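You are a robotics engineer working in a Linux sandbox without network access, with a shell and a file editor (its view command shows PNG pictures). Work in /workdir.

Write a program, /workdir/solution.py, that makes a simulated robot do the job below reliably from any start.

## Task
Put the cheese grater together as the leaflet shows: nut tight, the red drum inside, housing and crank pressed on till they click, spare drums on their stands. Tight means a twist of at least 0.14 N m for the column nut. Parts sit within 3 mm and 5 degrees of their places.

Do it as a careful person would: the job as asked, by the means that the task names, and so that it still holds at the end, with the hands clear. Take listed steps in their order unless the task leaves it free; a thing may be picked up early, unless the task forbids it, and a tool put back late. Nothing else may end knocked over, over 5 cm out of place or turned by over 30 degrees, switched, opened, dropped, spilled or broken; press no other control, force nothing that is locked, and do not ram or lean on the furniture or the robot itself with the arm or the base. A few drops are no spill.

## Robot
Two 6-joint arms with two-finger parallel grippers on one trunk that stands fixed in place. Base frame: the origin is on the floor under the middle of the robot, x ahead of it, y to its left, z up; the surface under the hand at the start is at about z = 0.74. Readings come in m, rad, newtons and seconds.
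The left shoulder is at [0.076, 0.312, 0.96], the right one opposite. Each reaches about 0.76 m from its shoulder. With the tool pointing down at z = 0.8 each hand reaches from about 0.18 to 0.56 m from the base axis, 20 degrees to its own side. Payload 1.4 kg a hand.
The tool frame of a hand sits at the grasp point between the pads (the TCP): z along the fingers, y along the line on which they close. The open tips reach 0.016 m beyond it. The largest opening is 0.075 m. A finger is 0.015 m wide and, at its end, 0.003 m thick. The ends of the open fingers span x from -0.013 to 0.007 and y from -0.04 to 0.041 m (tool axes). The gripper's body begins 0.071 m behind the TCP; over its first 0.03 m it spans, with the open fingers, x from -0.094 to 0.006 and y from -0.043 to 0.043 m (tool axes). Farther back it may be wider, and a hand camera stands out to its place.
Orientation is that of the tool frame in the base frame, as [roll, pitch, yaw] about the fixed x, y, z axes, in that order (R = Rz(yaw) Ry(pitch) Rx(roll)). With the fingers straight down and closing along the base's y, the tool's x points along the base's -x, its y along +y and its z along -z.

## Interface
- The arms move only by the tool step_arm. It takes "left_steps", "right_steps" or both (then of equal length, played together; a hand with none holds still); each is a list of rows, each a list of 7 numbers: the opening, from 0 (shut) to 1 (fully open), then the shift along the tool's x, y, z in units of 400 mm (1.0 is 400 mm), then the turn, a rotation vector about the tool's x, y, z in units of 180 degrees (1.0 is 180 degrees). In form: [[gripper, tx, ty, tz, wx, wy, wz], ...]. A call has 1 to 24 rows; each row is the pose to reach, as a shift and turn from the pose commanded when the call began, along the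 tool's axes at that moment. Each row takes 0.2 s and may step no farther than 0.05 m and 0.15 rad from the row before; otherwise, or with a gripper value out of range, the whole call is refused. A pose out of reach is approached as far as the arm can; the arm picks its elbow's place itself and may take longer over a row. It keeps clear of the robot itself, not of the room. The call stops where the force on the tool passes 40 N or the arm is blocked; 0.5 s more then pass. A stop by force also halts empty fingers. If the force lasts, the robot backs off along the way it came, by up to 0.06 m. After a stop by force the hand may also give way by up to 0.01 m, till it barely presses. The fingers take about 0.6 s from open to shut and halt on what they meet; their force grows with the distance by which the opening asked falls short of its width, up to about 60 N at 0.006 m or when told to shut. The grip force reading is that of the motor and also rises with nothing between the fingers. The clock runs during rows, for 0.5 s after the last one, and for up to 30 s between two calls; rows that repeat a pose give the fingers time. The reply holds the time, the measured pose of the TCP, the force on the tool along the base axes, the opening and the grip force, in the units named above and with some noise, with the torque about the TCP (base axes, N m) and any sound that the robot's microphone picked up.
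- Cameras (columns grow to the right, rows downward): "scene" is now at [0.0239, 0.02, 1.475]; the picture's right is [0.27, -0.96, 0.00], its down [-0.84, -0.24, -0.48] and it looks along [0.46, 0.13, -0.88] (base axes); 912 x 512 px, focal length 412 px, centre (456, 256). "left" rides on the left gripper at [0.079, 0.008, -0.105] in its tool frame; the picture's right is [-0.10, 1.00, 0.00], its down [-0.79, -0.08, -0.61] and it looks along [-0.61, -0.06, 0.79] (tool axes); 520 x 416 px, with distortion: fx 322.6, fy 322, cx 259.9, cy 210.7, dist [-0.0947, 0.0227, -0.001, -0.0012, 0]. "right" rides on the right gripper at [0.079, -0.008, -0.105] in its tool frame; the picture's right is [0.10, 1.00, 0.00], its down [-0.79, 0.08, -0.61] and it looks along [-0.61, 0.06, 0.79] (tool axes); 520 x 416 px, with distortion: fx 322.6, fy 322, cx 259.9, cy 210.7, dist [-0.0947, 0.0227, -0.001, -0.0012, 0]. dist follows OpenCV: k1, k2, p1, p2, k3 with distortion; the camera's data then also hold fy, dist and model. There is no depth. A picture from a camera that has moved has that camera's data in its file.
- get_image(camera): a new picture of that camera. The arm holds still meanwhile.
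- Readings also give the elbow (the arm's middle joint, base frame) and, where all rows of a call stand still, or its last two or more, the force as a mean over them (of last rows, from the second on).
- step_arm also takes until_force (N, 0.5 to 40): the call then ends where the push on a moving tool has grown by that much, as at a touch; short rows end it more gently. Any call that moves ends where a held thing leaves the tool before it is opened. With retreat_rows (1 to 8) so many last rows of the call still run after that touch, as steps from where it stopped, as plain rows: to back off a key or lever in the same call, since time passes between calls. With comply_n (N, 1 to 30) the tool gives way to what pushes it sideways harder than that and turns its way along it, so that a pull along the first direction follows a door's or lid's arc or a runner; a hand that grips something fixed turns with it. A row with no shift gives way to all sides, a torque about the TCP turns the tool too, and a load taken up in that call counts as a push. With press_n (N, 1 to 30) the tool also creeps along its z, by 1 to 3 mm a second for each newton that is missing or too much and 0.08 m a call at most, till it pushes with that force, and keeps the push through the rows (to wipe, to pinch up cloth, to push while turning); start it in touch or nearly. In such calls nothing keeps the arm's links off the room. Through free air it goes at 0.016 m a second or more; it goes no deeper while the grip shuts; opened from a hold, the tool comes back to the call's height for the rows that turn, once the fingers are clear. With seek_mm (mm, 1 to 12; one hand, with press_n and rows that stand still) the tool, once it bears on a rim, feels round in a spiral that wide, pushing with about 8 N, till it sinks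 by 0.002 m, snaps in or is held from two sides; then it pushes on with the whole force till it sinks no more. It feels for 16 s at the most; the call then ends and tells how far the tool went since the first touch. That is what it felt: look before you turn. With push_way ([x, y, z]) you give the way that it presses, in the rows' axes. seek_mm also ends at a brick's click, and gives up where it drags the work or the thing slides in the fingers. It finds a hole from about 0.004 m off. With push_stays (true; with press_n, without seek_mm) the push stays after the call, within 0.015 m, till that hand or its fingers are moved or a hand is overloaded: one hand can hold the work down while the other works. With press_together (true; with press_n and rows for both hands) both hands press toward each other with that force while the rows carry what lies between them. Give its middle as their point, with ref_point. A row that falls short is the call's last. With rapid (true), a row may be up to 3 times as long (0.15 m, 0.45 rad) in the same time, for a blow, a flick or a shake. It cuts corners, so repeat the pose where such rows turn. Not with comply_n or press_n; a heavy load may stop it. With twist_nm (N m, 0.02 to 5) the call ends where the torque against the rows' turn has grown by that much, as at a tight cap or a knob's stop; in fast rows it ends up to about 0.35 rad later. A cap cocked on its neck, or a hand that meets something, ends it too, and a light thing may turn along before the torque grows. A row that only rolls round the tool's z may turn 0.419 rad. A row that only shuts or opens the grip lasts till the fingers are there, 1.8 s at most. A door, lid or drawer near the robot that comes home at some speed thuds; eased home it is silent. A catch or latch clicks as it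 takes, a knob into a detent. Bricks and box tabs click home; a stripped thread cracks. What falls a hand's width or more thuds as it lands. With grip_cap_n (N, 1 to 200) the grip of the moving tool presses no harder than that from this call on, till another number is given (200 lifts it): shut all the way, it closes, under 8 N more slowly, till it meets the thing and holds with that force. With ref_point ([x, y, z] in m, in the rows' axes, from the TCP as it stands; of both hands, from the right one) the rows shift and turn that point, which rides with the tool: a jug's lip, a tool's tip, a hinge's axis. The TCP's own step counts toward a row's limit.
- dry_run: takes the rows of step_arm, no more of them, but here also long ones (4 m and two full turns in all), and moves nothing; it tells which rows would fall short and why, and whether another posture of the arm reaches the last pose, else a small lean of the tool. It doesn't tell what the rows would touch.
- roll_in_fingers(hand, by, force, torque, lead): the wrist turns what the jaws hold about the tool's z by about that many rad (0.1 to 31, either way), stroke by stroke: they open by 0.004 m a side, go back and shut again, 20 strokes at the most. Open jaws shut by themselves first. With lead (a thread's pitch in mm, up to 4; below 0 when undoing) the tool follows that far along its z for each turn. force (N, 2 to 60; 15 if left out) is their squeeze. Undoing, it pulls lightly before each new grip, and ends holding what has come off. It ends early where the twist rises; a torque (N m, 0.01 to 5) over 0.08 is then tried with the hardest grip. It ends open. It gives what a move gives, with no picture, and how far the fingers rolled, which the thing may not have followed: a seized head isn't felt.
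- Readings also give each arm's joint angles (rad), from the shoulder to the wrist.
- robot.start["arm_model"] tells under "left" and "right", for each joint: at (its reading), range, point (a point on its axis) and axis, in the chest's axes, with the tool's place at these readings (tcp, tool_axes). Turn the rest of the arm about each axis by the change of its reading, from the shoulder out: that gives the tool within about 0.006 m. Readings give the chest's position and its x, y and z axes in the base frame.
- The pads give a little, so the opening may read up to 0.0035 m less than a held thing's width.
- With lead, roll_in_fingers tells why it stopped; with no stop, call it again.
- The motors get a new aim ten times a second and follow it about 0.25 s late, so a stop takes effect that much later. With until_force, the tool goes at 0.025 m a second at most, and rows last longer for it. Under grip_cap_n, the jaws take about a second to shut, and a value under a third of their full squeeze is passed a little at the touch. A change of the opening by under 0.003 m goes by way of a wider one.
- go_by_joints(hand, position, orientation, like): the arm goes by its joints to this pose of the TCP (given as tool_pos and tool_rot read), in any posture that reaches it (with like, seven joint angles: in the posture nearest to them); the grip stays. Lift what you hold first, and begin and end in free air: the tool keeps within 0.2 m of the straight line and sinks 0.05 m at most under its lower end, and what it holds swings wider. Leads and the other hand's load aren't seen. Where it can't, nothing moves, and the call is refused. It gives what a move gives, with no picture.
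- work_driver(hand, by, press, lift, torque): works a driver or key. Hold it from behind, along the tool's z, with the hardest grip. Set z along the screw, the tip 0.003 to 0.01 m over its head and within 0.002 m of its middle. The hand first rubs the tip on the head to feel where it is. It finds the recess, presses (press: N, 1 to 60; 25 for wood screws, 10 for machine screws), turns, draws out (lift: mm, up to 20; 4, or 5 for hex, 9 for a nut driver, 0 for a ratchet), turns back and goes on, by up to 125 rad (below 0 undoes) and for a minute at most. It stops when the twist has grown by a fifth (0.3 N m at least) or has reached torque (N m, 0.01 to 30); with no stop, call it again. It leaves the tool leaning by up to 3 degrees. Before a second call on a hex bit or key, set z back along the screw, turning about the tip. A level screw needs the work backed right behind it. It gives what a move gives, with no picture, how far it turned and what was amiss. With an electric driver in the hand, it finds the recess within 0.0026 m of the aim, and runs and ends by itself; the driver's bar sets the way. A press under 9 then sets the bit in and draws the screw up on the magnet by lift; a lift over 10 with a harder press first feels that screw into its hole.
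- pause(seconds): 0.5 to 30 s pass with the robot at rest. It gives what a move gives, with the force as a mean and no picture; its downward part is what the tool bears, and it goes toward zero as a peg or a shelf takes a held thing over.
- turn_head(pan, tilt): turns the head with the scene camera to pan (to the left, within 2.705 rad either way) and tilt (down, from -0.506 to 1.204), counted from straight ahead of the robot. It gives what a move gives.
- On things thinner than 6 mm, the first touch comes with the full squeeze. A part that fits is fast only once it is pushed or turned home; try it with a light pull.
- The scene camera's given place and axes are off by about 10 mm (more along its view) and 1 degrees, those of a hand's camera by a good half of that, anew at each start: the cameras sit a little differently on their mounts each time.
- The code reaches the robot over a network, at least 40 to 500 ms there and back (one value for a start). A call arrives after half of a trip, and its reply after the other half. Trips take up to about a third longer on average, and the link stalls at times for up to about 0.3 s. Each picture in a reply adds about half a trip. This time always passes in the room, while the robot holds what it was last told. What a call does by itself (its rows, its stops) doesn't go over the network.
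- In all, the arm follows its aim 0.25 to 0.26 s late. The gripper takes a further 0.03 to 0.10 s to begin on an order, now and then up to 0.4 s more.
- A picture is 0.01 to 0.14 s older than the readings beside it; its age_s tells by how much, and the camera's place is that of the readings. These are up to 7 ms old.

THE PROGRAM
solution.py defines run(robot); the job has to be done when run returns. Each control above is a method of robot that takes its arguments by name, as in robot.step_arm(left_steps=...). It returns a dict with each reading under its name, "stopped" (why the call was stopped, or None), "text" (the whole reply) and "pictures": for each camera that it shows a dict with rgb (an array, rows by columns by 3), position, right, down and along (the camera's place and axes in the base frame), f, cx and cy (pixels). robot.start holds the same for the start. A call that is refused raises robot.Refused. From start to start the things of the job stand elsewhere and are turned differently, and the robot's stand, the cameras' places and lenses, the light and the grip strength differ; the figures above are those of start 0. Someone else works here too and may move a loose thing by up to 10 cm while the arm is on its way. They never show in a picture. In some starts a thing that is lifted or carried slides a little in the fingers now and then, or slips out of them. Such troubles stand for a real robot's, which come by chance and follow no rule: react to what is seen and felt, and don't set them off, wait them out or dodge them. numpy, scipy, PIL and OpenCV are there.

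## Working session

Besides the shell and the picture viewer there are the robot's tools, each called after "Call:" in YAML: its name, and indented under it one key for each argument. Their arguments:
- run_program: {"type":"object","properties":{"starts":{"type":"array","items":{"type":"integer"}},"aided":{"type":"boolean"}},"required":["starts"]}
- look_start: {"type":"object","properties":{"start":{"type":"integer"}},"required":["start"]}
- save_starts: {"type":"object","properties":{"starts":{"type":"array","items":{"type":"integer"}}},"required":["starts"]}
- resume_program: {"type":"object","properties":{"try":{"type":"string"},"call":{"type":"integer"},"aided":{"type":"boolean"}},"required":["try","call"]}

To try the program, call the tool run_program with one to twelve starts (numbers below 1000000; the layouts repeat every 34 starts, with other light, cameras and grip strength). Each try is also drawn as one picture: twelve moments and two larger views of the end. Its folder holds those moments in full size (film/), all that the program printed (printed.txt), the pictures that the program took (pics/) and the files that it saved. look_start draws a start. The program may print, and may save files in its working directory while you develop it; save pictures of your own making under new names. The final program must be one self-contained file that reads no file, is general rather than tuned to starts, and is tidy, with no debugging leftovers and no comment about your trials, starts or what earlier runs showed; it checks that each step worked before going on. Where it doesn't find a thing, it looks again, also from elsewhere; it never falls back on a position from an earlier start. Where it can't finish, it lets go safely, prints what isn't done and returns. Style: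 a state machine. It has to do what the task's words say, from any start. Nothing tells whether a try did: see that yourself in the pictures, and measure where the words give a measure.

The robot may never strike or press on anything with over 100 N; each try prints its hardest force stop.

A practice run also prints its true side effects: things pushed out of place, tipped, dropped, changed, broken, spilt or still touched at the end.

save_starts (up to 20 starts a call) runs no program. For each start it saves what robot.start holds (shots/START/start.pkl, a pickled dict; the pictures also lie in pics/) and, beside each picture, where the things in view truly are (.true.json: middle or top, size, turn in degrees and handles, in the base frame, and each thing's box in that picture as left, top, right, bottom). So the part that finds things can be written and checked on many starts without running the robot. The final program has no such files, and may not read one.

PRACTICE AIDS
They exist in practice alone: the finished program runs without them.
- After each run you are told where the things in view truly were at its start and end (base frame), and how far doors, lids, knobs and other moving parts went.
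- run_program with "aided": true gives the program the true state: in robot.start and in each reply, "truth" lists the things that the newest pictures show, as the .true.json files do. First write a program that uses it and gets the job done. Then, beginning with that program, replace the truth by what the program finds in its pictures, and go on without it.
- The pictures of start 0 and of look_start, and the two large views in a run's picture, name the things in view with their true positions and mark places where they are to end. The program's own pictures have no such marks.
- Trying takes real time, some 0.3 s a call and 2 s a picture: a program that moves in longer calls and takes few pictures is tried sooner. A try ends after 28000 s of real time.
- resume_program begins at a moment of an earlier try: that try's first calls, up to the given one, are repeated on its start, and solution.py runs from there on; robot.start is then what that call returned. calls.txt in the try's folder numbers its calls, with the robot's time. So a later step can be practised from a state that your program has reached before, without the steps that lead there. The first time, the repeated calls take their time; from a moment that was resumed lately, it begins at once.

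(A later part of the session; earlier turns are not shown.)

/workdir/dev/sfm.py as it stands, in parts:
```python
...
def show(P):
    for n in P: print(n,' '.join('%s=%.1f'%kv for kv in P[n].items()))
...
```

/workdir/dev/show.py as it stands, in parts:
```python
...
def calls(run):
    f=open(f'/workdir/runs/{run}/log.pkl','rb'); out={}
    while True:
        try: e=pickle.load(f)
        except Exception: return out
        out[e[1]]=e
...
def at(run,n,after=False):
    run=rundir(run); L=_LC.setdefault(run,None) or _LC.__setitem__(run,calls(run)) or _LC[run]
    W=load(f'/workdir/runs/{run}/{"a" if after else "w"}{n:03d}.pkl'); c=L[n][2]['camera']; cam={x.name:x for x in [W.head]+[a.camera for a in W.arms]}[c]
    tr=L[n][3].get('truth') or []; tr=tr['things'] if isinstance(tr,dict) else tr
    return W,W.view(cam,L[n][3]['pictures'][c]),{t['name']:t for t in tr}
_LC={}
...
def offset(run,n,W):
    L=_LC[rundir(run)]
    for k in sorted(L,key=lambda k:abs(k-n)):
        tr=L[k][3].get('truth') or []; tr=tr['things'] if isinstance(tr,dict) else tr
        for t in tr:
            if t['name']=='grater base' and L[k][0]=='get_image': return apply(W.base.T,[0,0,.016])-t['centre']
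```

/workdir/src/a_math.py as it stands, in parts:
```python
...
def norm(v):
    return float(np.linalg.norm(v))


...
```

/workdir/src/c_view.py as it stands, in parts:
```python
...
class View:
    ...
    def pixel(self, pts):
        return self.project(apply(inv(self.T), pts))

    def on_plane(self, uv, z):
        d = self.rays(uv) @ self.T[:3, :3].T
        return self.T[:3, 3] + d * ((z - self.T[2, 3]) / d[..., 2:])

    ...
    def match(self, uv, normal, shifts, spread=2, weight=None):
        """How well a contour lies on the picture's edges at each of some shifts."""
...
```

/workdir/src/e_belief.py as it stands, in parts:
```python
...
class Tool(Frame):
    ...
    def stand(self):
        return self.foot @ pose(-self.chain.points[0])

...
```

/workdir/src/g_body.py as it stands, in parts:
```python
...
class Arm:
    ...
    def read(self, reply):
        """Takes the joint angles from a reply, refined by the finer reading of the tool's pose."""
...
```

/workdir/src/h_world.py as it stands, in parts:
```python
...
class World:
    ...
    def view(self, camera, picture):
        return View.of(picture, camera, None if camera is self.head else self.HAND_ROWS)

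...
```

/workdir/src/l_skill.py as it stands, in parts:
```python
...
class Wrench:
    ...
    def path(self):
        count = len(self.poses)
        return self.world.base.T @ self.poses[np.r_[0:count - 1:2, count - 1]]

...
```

View /workdir/v/a.png

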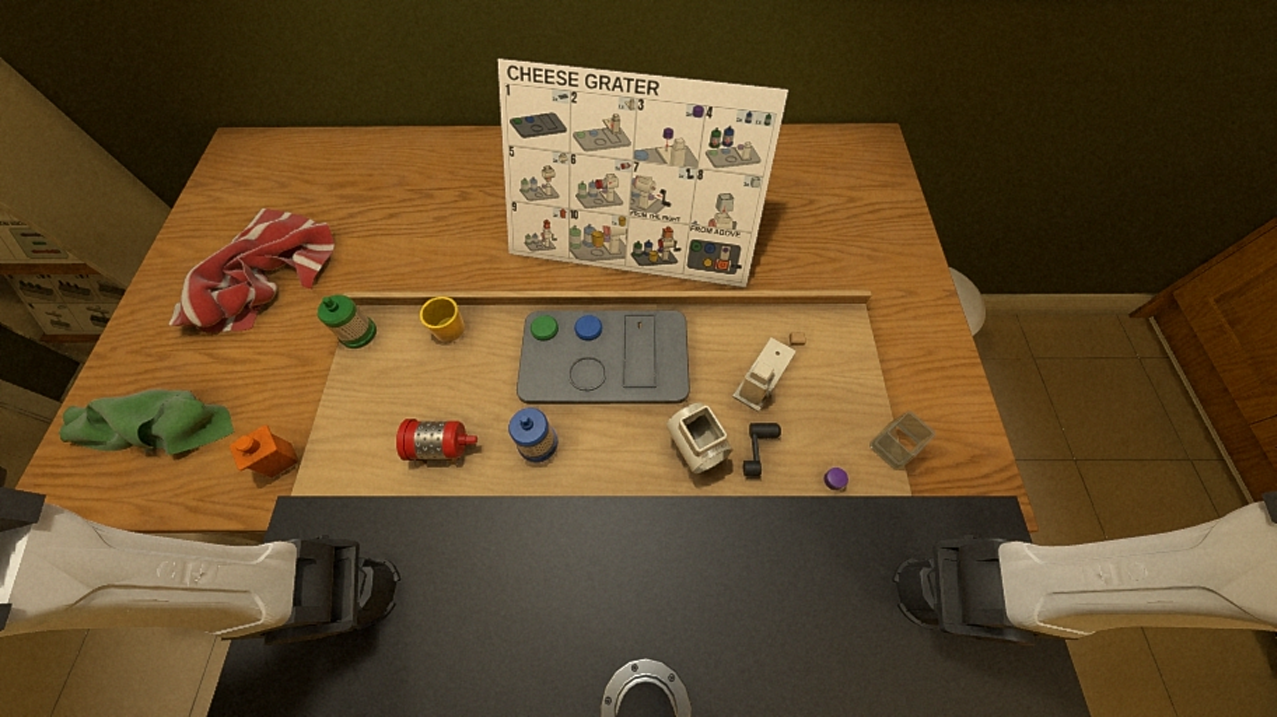

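```bash
cd /workdir; cat dev/lib.py; cat src/c_view.py; grep -n DECK src/*.py; cat dev/hy.py
```

```text
import glob,os,pickle,sys,time,json
for f in sorted(glob.glob('/workdir/src/*.py')): exec(compile(open(f).read(),f,'exec'))
np.set_printoptions(precision=2,suppress=True,linewidth=200)
def Z(x,y,z,a): return pose([x,y,z],rot(EZ*a*DEG))
TN={'base':'grater base','board':'grater board','column':'grater column','nut':'column nut','green drum':'fine drum','blue drum':'medium drum','red drum':'coarse drum','housing':'grater housing','crank':'grater crank','chute':'feed chute','pusher':'food pusher','cup':'catch cup'}
KN=dict(zip(TN,[BASE,BOARD,COLUMN,NUT,DRUM,DRUM,DRUM,HOUSING,CRANK,CHUTE,PUSHER,CUP]))
def truths(s):
    T={}
    for c in ['scene','left','right']:
        for t in json.load(open(f'/workdir/shots/{s}/pics/000_{c}.true.json'))['things']: T[t['name']]=t
    c=T['coarse drum']['centre']
    T.setdefault('grater base',dict(centre=[c[0]+.145,c[1]-.22,.768],yaw=-90,tilt=0,size=[.26,.16,.032]))
    T.setdefault('grater board',dict(centre=[c[0]+.09,c[1]-.22,.759],yaw=-90,tilt=0,size=[.86,.33,.038]))
    return T
def truepose(n,t):
    if n=='red drum': return pose(t['centre'],rot(EX*np.pi/2))@pose([0,0,-.0495])
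    if n=='crank': return pose(t['centre'],rot(EX*np.pi/2))@pose([-.0275,0,-.028])
    if t['tilt']>1: return None
    return Z(*t['centre'],t['yaw'])@pose([0,0,-t['size'][2]/2])
def grid(ims,cols,out='/workdir/v/a.png'):
    ims=list(ims)
    while len(ims)%cols: ims.append(ims[0]*0)
    cv2.imwrite(out,np.vstack([np.hstack(ims[i:i+cols]) for i in range(0,len(ims),cols)]))
def draw(W,v,sc=2,things=None,gamma=.75):
    im=cv2.resize(v.rgb[...,::-1],None,fx=sc,fy=sc,interpolation=cv2.INTER_CUBIC); im=(255*(im/255.)**gamma).astype(np.uint8)
    for t in things or W.things:
        A=inv(v.T)@t.T; c=Contour(v,t.kind,A,W.screens(v.camera,t))
        if c.count:
            for u in c.pixels(A)[0]: cv2.circle(im,tuple(np.round(((u+.5)*sc-.5)*16).astype(int)),12,(255,255,0),-1,cv2.LINE_AA,4)
    return im
def err(th,t):
    e=(th.middle-t['centre'])*1e3; tilt=np.arccos(np.clip(th.T[2,2],-1,1))/DEG-t['tilt']; f=th.kind.fold
    yaw=wrap((np.arctan2(th.T[1,0],th.T[0,0])-t['yaw']*DEG)*f)/f/DEG if f and t['tilt']<30 else 0
    return np.r_[e,tilt,yaw]
def fakeworld(s):
    d=pickle.load(open(f'/workdir/shots/{s}/start.pkl','rb')); T=truths(s); W=World(d)
    for a in W.arms: a.q=REST.copy(); a.tool.follow(a.q)
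    for t in [W.base,W.board,*W.parts.values()]:
        e=T.get(TN[t.name])
        if e is None: continue
        P=truepose(t.name,e)
        if P is None:
            R=min(t.kind.rests,key=lambda R:abs(np.arccos(R[2,2])/DEG-e['tilt'])); P=t.kind.laid(rot(EZ*e['yaw']*DEG)@R,np.array(e['centre']),e['foot_top_z'][0] if e['tilt']>30 else .752)
        t.put(None,P,spread(0,0)); t.known=True
    W.leaflet.put(None,W.base.T@pickle.load(open('/workdir/dev/leaf.pkl','rb')).get(s,pose([0,.18,-.012])),spread(0,0)); W.leaflet.known=True
    return W


# ----------------------------------------------------------------------------
# Pictures
# ----------------------------------------------------------------------------

def sample(image, uv):
    uv = np.asarray(uv, np.float32)
    flat = uv if uv.ndim == 3 else uv[None]
    out = cv2.remap(image, flat[..., 0], flat[..., 1], cv2.INTER_LINEAR, borderMode=cv2.BORDER_REPLICATE)
    return out if uv.ndim == 3 else out[0]


class View:
    """A picture with its lens, and its brightness and colour on a log scale."""

    def __init__(self, rgb, focal, centre, dist, camera):
        self.rgb, self.dist, self.camera = rgb, dist, camera
        self.focal, self.centre = focal, centre
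        self.size = np.array(rgb.shape[1::-1])
        self.maps, self.smaller = {}, {}
        smooth = cv2.GaussianBlur(self.rgb.astype(np.float32), (0, 0), 0.6)
        r, g, b = np.log(smooth + 8).transpose(2, 0, 1)
        self.tone = np.dstack([0.35 * r + 0.45 * g + 0.2 * b, r - g, g - b])
        local = cv2.GaussianBlur(smooth, (0, 0), 3) + 16
        self.gain = 1 / np.linalg.norm(local, axis=2)
        hue = local * self.gain[..., None]
        slopes = (cv2.Scharr(smooth, cv2.CV_32F, *order, scale=1 / 32) for order in ((1, 0), (0, 1)))
        self.du, self.dv = (4 * d - 3 * hue * (d * hue).sum(2, keepdims=True) for d in slopes)

    @classmethod
    def of(cls, picture, camera, rows=None):
        focal = np.array([picture["f"], picture.get("fy", picture["f"])]) + camera.lens.error[0]
        centre = np.array([picture["cx"], picture["cy"]]) - 0.5 + camera.lens.error[1:]
        return cls(np.asarray(picture["rgb"])[:rows], focal, centre, picture.get("dist", [0] * 5), camera)

    def shrunk(self, n):
        if n > 1 and n not in self.smaller:
            w, h = self.size // n
            rgb = cv2.resize(self.rgb[:h * n, :w * n], (int(w), int(h)), interpolation=cv2.INTER_AREA)
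            self.smaller[n] = View(rgb, self.focal / n, (self.centre + 0.5) / n - 0.5, self.dist, self.camera)
        return self.smaller.get(n, self)

    @property
    def T(self):
        return self.camera.T

    def project(self, pts):
        """Pixels of points given in the camera's axes."""
        pts = np.asarray(pts)
        xy = np.clip(pts[..., :2] / np.maximum(pts[..., 2:], 1e-3), -3, 3)
        x, y = xy[..., 0], xy[..., 1]
        k1, k2, p1, p2, k3 = self.dist
        rr = x * x + y * y
        gain = 1 + rr * (k1 + rr * (k2 + rr * k3))
        return np.stack([x * gain + 2 * p1 * x * y + p2 * (rr + 2 * x * x),
                         y * gain + 2 * p2 * x * y + p1 * (rr + 2 * y * y)], -1) * self.focal + self.centre

    def rays(self, uv):
        """Directions, in the camera's axes and with z = 1, in which pixels look."""
        uv = np.asarray(uv, float)
        xy = (uv - self.centre) / self.focal
        one = np.ones(xy.shape[:-1] + (1,))
        for _ in range(5):
            xy = xy + (uv - self.project(np.concatenate([xy, one], -1))) / self.focal
        return np.concatenate([xy, one], -1)

    def pixel(self, pts):
        return self.project(apply(inv(self.T), pts))

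    def on_plane(self, uv, z):
        d = self.rays(uv) @ self.T[:3, :3].T
        return self.T[:3, 3] + d * ((z - self.T[2, 3]) / d[..., 2:])

    def shows(self, uv, border=4):
        return ((uv > border) & (uv < self.size - 1 - border)).all(-1)

    def colours(self):
        """Brightness, redness and yellowness beside those of the board."""
        return (self.tone - self.camera.cast.astype(np.float32)).transpose(2, 0, 1)

    def mask(self, z, test):
        """The pixels that look at points of a level plane which pass a test."""
        uv = np.stack(np.meshgrid(np.arange(1, self.size[0], 3), np.arange(1, self.size[1], 3)), -1)
        ok = test(self.on_plane(uv, z)) & (self.rays(uv) @ self.T[2, :3] * (z - self.T[2, 3]) > 0)
        return cv2.resize(ok.astype(np.uint8), self.rgb.shape[1::-1], interpolation=cv2.INTER_NEAREST)

    def edges_across(self, uv, normal, reach, count=4):
        """Offsets (pixels) and strengths of the clearest edges along short lines across a contour."""
        steps = np.arange(-reach - 3, reach + 3.1, 0.5)
        line = uv[:, None] + steps[None, :, None] * normal[:, None]
        tangent = normal[:, None, ::-1] * [1, -1]
        slope = sum(sample(self.du, line + s * tangent) * normal[:, None, :1]
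                    + sample(self.dv, line + s * tangent) * normal[:, None, 1:] for s in (-1.5, 0, 1.5)) / 3
        slope = np.linalg.norm(slope, axis=2)
        slope = (slope[:, :-2] + 2 * slope[:, 1:-1] + slope[:, 2:]) / 4
        before, here, after = slope[:, 4:-6], slope[:, 5:-5], slope[:, 6:-4]
        sharp = here - 0.8 * np.minimum(slope[:, :-10], slope[:, 10:])
        sharp = sharp * sample(self.gain, line[:, 6:-6])
        sharp = np.where((here >= before) & (here > after), np.maximum(sharp, 0), 0)
        best = np.argsort(-sharp, axis=1)[:, :count]
        before, here, after, sharp = (np.take_along_axis(m, best, 1) for m in (before, here, after, sharp))
        fine = 0.25 * (after - before) / np.maximum(2 * here - before - after, 1e-9)
        return steps[6:-6][best] + np.clip(fine, -0.25, 0.25), sharp ** 2 / (sharp ** 2 + 0.025 ** 2)

    def edge_maps(self, spread):
        """For eight directions, how clear an edge lies within a few pixels of each place."""
        if spread not in self.maps:
            uu, uv, vv = ((a * b).sum(2) for a, b in ((self.du, self.du), (self.du, self.dv), (self.dv, self.dv)))
            uu, uv, vv = (cv2.GaussianBlur(m, (0, 0), 0.6) for m in (uu, uv, vv))
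            slope = np.sqrt(np.hypot(uu - vv, 2 * uv))
            sharp = (slope - 0.8 * cv2.erode(slope, np.ones((5, 5), np.uint8))) * self.gain
            strength = sharp ** 2 / (sharp ** 2 + 0.035 ** 2)
            angle = 0.5 * np.arctan2(2 * uv, uu - vv)
            disc = cv2.getStructuringElement(cv2.MORPH_ELLIPSE, (2 * spread + 1,) * 2)
            maps = []
            for k in range(8):
                agree = np.cos(angle - np.float32(k * np.pi / 8)) ** 2
                agree = agree * agree
                m = cv2.GaussianBlur(cv2.dilate(strength * agree * agree * agree, disc), (0, 0), 0.4 + 0.4 * spread)
                maps.append(m - 0.5 * cv2.blur(m, (12 + 6 * spread + 1,) * 2))
            self.maps[spread] = np.array(maps, np.float32)
        return self.maps[spread]

    def match(self, uv, normal, shifts, spread=2, weight=None):
        """How well a contour lies on the picture's edges at each of some shifts."""
        way = np.round(np.arctan2(normal[:, 1], normal[:, 0]) * 8 / np.pi).astype(int) % 8
        at = np.round(uv).astype(np.int32)[None] + np.asarray(shifts, np.int32)[:, None]
        u, v = np.clip(at[..., 0], 0, self.size[0] - 1), np.clip(at[..., 1], 0, self.size[1] - 1)
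        found = self.edge_maps(spread)[way, v, u]
        found[(u != at[..., 0]) | (v != at[..., 1])] = 0.15
        return np.average(found, axis=1, weights=weight)


def square(reach, step):
    line = np.arange(-(reach // step), reach // step + 1) * step
    return np.stack(np.meshgrid(line, line), -1).reshape(-1, 2)


def rivals(uv, normal, pitch):
    """Offsets across a contour of the model edges beside each of its points, and their presence."""
    far, i = cKDTree(uv).query(uv, min(12, len(uv)), distance_upper_bound=9)
    found = np.isfinite(far)
    i = np.where(found, i, 0)
    d = uv[i] - uv[:, None]
    across = (d * normal[:, None]).sum(2)
    along = np.abs(d[..., 0] * normal[:, None, 1] - d[..., 1] * normal[:, None, 0])
    parallel = (normal[i] * normal[:, None]).sum(2) ** 2 > 0.8
    return across, found & parallel & (along < 0.9 * pitch) & (np.abs(across) > 0.3 + 0.1 * along)


def pull(offsets, strengths, beside, sigma):
    """How far the picture's edges draw each contour point, and how surely."""
    across, present = beside
    own = np.exp(-0.5 * (offsets / sigma) ** 2)
    nearest = np.where(present[:, None], (offsets[..., None] - across[:, None]) ** 2, 1e4).min(2)
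    mine = 1 / (1 + np.exp(np.clip((offsets ** 2 - nearest) / sigma ** 2, -30, 30)))
    w = strengths * own * mine
    total = w.sum(1)
    return (w * offsets).sum(1) / (total + 1e-9), total / ((strengths * own).sum(1) + 0.25)
src/g_body.py:50:DECK = Kind([block(130, 440, 1, 820, 880, (45, 0, 0))], [Solid(116, 420, 0, 740, 882, (45, 0, 0))], spacing=50)
src/h_world.py:111:        return [(mesh, back @ T) for mesh, T in meshes + [(DECK.mesh, np.eye(4))]]
src/i_plan.py:27:        return cls(placed + [(DECK, arm.tool.stand)], balls)
"""hy.py run n part: the hypotheses of find"""
import sys; B_=sys.argv[1:]; sys.argv=['x']; __name__='x'
exec(open('/workdir/dev/bf.py').read())
W,v,tr,log=relook(rundir(B_[0]),int(B_[1])); p=W.parts[B_[2]]; e=tr.get(TN[p.name]); print(e and (e['centre'],e['tilt'],e['yaw']))
fs=[]; F0=Fit.__init__
def F1(s,*a,**k): F0(s,*a,**k); fs.append(s)
Fit.__init__=F1; mid=p.middle.copy(); ok=W.find(v,p,*(() if v.camera is W.head else (mid,float(B_[3]) if len(B_)>3 else 0))); Fit.__init__=F0; print(ok,p.score,p.middle)
ims=[]; like=W.likeness(v,p.colour); mid=p.middle.copy()
for f in fs[:12]:
    p.put(None,v.T@f.A,spread(0,0)); pts=apply(p.T,p.kind.mesh.points); uv=paint_pixels(v,p.kind,f.A,f.screens)
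    print('q%.2f n%d paint %.2f'%(f.quality,f.contour.count,sample(like,uv).mean() if len(uv) else 0),p.middle*1e3,'tilt %.0f clear %.1f'%(np.arccos(p.T[2,2])/DEG,(pts[:,2]-W.floor(pts)).min()*1e3))
    ims.append(zoom(W,v,mid,*((80,2) if v.camera is not W.head else (32,5)),[p],.8))
grid(ims,5)
```

```bash
cd /workdir; sed -n 45,99p src/g_body.py; cat dev/bf.py; cat > dev/t40.py <<'E'
import sys; sys.argv=['x']
exec(open('/workdir/dev/show.py').read())
for r in sorted(glob.glob('/workdir/runs/033*')):
    run=os.path.basename(r); L=calls(run); _LC.clear(); _LC[run]=L
    ns=[n for n in L if L[n][0]=='get_image' and L[n][2]['camera']=='scene']
    n=ns[3] if len(ns)>3 else ns[-1]
    W,v,tr=at(run,n,True); v=W.view(W.head,L[ns[0]][3]['pictures']['scene'])
    g=cv2.GaussianBlur(v.tone[...,1]+v.tone[...,0]*.5,(0,0),.8)
    pts=[]
    for u in range(220,700,20):
        c=v.pixel(np.array([.161,0,.88]))[1]; a=int(c)-14; col=g[a:a+28,u-3:u+4].mean(1); d=-np.gradient(col); k=d[1:-1].argmax()+1
        pts.append([u,a+k+.5*(d[k+1]-d[k-1])/(2*d[k]-d[k-1]-d[k+1])])
    P=v.on_plane(np.array(pts),.88)
    side=[]
    for s in (1,-1):
        c=v.pixel(np.array([.145,s*.42,.88])).astype(int); row=g[c[1]-1:c[1]+2,c[0]-20:c[0]+20].mean(0); k=np.abs(np.gradient(row)).argmax(); side.append(v.on_plane(np.array([c[0]-20+k,c[1]]),.88)[1])
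    print(run,np.median(P[:8,0]).round(4),np.median(P[8:16,0]).round(4),np.median(P[16:,0]).round(4),np.round(side,4).tolist(),'stand',W.arms[0].tool.stand[:3,3]*1e3,W.arms[1].tool.stand[:3,3]*1e3,'off',offset(run,n,W)*1e3)
E
python3 dev/t40.py
```

```text
    + [(x, 0, -122, 14) for x in (10, 32, 54)] + [(87, 0, -119, 29)])
FINGER = finger_mesh()
PALM = Mesh([block(50, 52, 1, -86, -64, (-44, 0, 0)), block(31, 31, 25, -200, -86, (-44, 0, 0))], 0.05)
STALK = Mesh([block(46, 7, 1, -130, -114, (32, 0, 0)), block(15, 14, 1, -136, -104, (87, 0, 0))], 0.05)
LIMB = Mesh([block(72, 72, 55, -65, 325)], 0.05)
DECK = Kind([block(130, 440, 1, 820, 880, (45, 0, 0))], [Solid(116, 420, 0, 740, 882, (45, 0, 0))], spacing=50)


class Arm:
    """One arm: its readings, its commanded pose, its estimated true pose and its camera."""

    def __init__(self, belief, hand, start):
        self.hand = hand
        self.chain = Chain(start["arm_model"][hand], np.round(start["chest position"], 3))
        self.tool = Tool(belief, self.chain, np.array(start[hand + "_joint angles"])[Chain.USED])
        self.camera = Camera(belief, hand, self.tool, MOUNTS[hand], spread(4.5, 0.5))
        self.load, self.load_width = None, 0.0
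        self.read(start)
        self.aim, self.opening, self.anchored = self.q, OPEN, False
        self.drag, self.lead = np.zeros((2, 6)), np.zeros(6)

    @property
    def holding(self):
        return self.load is not None and self.width > 0.5 * self.load_width

    def read(self, reply):
        """Takes the joint angles from a reply, refined by the finer reading of the tool's pose."""
        q = np.array(reply[self.hand + "_joint angles"])[Chain.USED]
        T = pose(reply[self.hand + "_tool_pos"], Rotation.from_euler("xyz", reply[self.hand + "_tool_rot"]).as_matrix())
        J = self.chain.jacobian(q)
        self.q = q + J.T @ np.linalg.solve(J @ J.T + spread(0.05, 0.012) / 1e-3 ** 2, gap(self.chain.forward(q), T))
        self.width = reply[self.hand + "_grip_width"]
        self.tool.follow(self.q)

    def solve(self, T):
        """Rough readings for a stack of true tool poses, and the room left to the joints' limits."""
        q = self.chain.inverse(inv(self.tool.stand) @ T)
        shifted_q = q[0] - self.tool.terms[0]
        return shifted_q, np.minimum(q[1], np.minimum(shifted_q - self.chain.low, self.chain.high - shifted_q).min(1))

    def beads(self, T, q, widths):
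        """Balls that cover hand and forearm in a stack of postures, and their radii."""
        middles, radii = hand_beads(widths)
        elbow, wrist = (apply(self.tool.stand, p)[:, None] for p in self.chain.elbow_and_wrist(q))
        limb = wrist + (elbow - wrist) * np.linspace(0, 1, 6)[:, None]
        return np.concatenate([apply(T, middles), limb], 1), np.r_[radii, np.full(6, 0.052)]

    def meshes(self, fingers_only):
        T = self.tool.T
        meshes = [(FINGER, T @ np.diag([1, side, 1, 1]) @ pose(EY * self.width / 2)) for side in (1, -1)]
        if fingers_only:
            return meshes
        joints = [apply(self.tool.stand @ link, p) for link, p in zip(self.chain.links(self.q), self.chain.points)]
        limbs = [(LIMB, pose(a, frame_z(b - a))) for a, b in zip(joints[1:3], joints[2:4])]
        return meshes + limbs + [(PALM, T), (STALK, T)]
"""bf.py globs [parts]: replays inspect pictures with present code"""
import sys; A=sys.argv[1:]; sys.argv=['x']
exec(open('/workdir/dev/show.py').read())
import re as _re
def cases(globs):
    for r in sorted(x for g in globs.split(',') for x in glob.glob(f'/workdir/runs/{g}*')):
        if not os.path.exists(r+'/o.txt'): continue
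        state=last=None
        for l in open(r+'/o.txt'):
            m=_re.match(r'== #(\d+) .*cpu=\d+ (\w+) ?(.*)',l)
            if m:
                if state=='inspect' and last: yield os.path.basename(r),last,part
                state,part,last=m[2],m[3],None
            m=_re.match(r'  #(\d+) pic',l)
            if m: last=int(m[1])
class One:
    def __init__(s,r): s.r=r
    def get_image(s,camera): return s.r
def relook(r,n):
    if r not in _LC: _LC.clear()
    W,v,tr=at(r,n); e=Eyes(One(_LC[r][n][3]),W,None,None); e.head_moved=False
    log={}; t0=World.track
    def t1(w,v,t,*a,**k):
        f=w.fit(v,t,t,spread(0,0))[0] if t is w.board else None
        x=t0(w,v,t,*a,**k); log[t.name]=(x,f); return x
    World.track=t1; v=e.look(v.camera); World.track=t0
    return W,v,tr,log
if __name__=='__main__':
  E=[]; B=[]
  for r,n,part in cases(A[0]):
    if len(A)>1 and part not in A[1].split(','): continue
    try: W,v,tr,log=relook(r,n)
    except Exception as x: print(r,n,repr(x)[:80]); continue
    p=W.parts[part]; e=tr.get(TN[part])
    if not e: continue
    ok=W.find(v,p,p.middle) or W.find(v,p,p.middle,.12)
    d=(p.middle-e['centre']-offset(r,n,W))*1e3; tilt=np.arccos(np.clip(p.T[2,2],-1,1))/DEG
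    x,f=log['board']; B.append(x); E.append(np.r_[d,tilt-e['tilt']])
    if not ok or np.abs(d).max()>6 or abs(tilt-e['tilt'])>4:
        print(r,n,part,ok,'%.2f'%p.score,d,'tilt %.0f/%d'%(tilt,e['tilt']),'board',x,'q%.2f n%d sh%.2f'%(f.quality,f.contour.count,f.contour.share),'s%.0f'%f.surprise() if f.visible else '')
  print(len(E),'median abs',np.median(np.abs(E),0),'board',{x:B.count(x) for x in set(B)})
033_start129 0.1528 0.1567 0.1525 [0.42, -0.4213] stand [-1.3  0.7 -3. ] [16.5 -8.1 -3.2] off [-6.8 -0.6 -0. ]
033_start42 0.16 0.158 0.1562 [0.4159, -0.4208] stand [-6.   2.2  1.8] [ 5.3 -7.6 -2.6] off [-2.7 -3.4 -0. ]
033_start50 0.1593 0.1585 0.1573 [0.4176, -0.4241] stand [-18.3   3.    4.6] [ 6.5 -1.9  1.9] off [-2.2 -3.4 -0. ]
033_start54 0.1614 0.1588 0.1541 [0.4192, -0.4232] stand [3.5 0.5 0.8] [15.6  0.6  4.1] off [-3.2 -4.1 -0. ]
033_start56 0.1544 0.158 0.159 [0.4161, -0.4247] stand [ 9.6  3.1 -3.9] [ -2.9 -19.2   0.7] off [-4.  -0.9 -0. ]
033_start71 0.1553 0.1552 0.1521 [0.4186, -0.4205] stand [-1.3  3.7  1.5] [ 7.  -8.2 -1.5] off [-8.2 -1.8 -0. ]
033_start78 0.1589 0.1567 0.1523 [0.4206, -0.4201] stand [5.7 5.8 2.6] [ 9.6  2.2 -2.4] off [-4.3 -0.9 -0. ]
033_start79 0.1605 0.1624 0.1586 [0.4219, -0.4196] stand [ 3.8 -0.8  3. ] [-1.3 -5.2  4.8] off [-3.   0.4 -0. ]
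033_start89 0.1547 0.1556 0.1542 [0.4159, -0.4223] stand [4.4 3.7 2.1] [21.2 -9.7  1.4] off [-6.8 -3.4 -0. ]
033_start99 0.1497 0.15 0.1493 [0.4181, -0.4231] stand [ 5.2  4.9 -1.9] [ 3.9 -2.4 -0.7] off [-14.5  -1.1  -0. ]
```

```bash
cd /workdir; cat > dev/t41.py <<'E'
import glob,re,numpy as np,collections
D=collections.defaultdict(list)
for f in sorted(glob.glob('/workdir/runs/0[23]*/o.txt')):
    if int(f.split('/')[-2][:3])<27: continue
    cam=None
    for l in open(f):
        m=re.match(r'  #(\d+) pic (\w+)',l)
        if m: cam='head' if m[2]=='scene' else 'hand'; n=m[1]
        m=re.match(r' +find (.*) True ([\d.]+) (err \[(.*)\])?',l)
        if m and m[1] not in('base','leaflet'):
            e=np.linalg.norm(list(map(float,m[4].split()))) if m[4] else -1
            D[cam,m[1],'?' if e<0 else 'ok' if e<40 else 'BAD'].append((float(m[2]),f.split('/')[-2]+'#'+n))
for k in sorted(D):
    v=sorted(D[k]); print(k,len(v),v[:2] if k[2]=='ok' else v[-3:],'p10 %.2f med %.2f'%(v[len(v)//10][0],v[len(v)//2][0]))
E
python3 dev/t41.py
```

```text
('hand', 'blue drum', 'ok') 24 [(1.07, '032_start95#274'), (1.15, '031_start43#453')] p10 1.15 med 1.20
('hand', 'chute', 'ok') 24 [(0.94, '031_start52#303'), (1.1, '033_start56#267')] p10 1.10 med 1.18
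('hand', 'column', 'ok') 34 [(0.98, '031_start34#43'), (0.98, '032_start46#26')] p10 1.03 med 1.16
('hand', 'crank', 'ok') 24 [(1.15, '032_start41#246'), (1.17, '032_start38#232')] p10 1.17 med 1.27
('hand', 'cup', 'ok') 23 [(1.07, '031_start73#308'), (1.18, '032_start48#302')] p10 1.19 med 1.31
('hand', 'green drum', 'ok') 23 [(1.01, '033_start42#131'), (1.12, '031_start43#404')] p10 1.12 med 1.23
('hand', 'housing', 'ok') 32 [(0.69, '032_start95#307'), (0.73, '031_start52#209')] p10 0.81 med 0.97
('hand', 'nut', 'BAD') 4 [(0.73, '033_start50#65'), (0.74, '033_start50#58'), (0.77, '033_start50#46')] p10 0.66 med 0.74
('hand', 'nut', 'ok') 32 [(1.08, '032_start70#62'), (1.09, '031_start61#64')] p10 1.15 med 1.26
('hand', 'pusher', 'ok') 24 [(0.91, '032_start51#269'), (0.99, '031_start73#267')] p10 1.00 med 1.11
('hand', 'red drum', 'ok') 23 [(0.98, '032_start48#193'), (1.0, '032_start46#196')] p10 1.01 med 1.07
('head', 'blue drum', 'ok') 30 [(0.93, '032_start58#5'), (0.94, '032_start95#5')] p10 0.96 med 1.03
('head', 'chute', 'ok') 32 [(1.01, '032_start95#5'), (1.03, '033_start78#5')] p10 1.08 med 1.17
('head', 'column', 'BAD') 1 [(1.25, '033_start42#5')] p10 1.25 med 1.25
('head', 'column', 'ok') 30 [(1.2, '032_start41#5'), (1.21, '031_start61#5')] p10 1.22 med 1.30
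('head', 'crank', 'ok') 30 [(1.19, '032_start45#5'), (1.23, '033_start99#5')] p10 1.27 med 1.31
('head', 'cup', 'ok') 30 [(1.13, '031_start34#5'), (1.14, '032_start70#5')] p10 1.16 med 1.26
('head', 'green drum', 'ok') 31 [(0.97, '032_start48#5'), (0.97, '032_start70#5')] p10 1.00 med 1.08
('head', 'housing', 'ok') 31 [(1.04, '031_start87#5'), (1.12, '032_start41#5')] p10 1.14 med 1.22
('head', 'nut', 'BAD') 4 [(0.85, '033_start50#56'), (0.86, '033_start50#51'), (0.9, '033_start50#63')] p10 0.75 med 0.86
('head', 'nut', 'ok') 29 [(1.24, '032_start38#5'), (1.26, '031_start87#5')] p10 1.28 med 1.35
('head', 'pusher', 'BAD') 3 [(0.9, '033_start89#316'), (0.92, '033_start89#306'), (0.99, '033_start89#311')] p10 0.90 med 0.92
('head', 'pusher', 'ok') 31 [(1.01, '031_start52#5'), (1.04, '033_start89#5')] p10 1.08 med 1.20
('head', 'red drum', 'ok') 30 [(0.91, '031_start87#5'), (0.94, '033_start79#5')] p10 0.98 med 1.04
```

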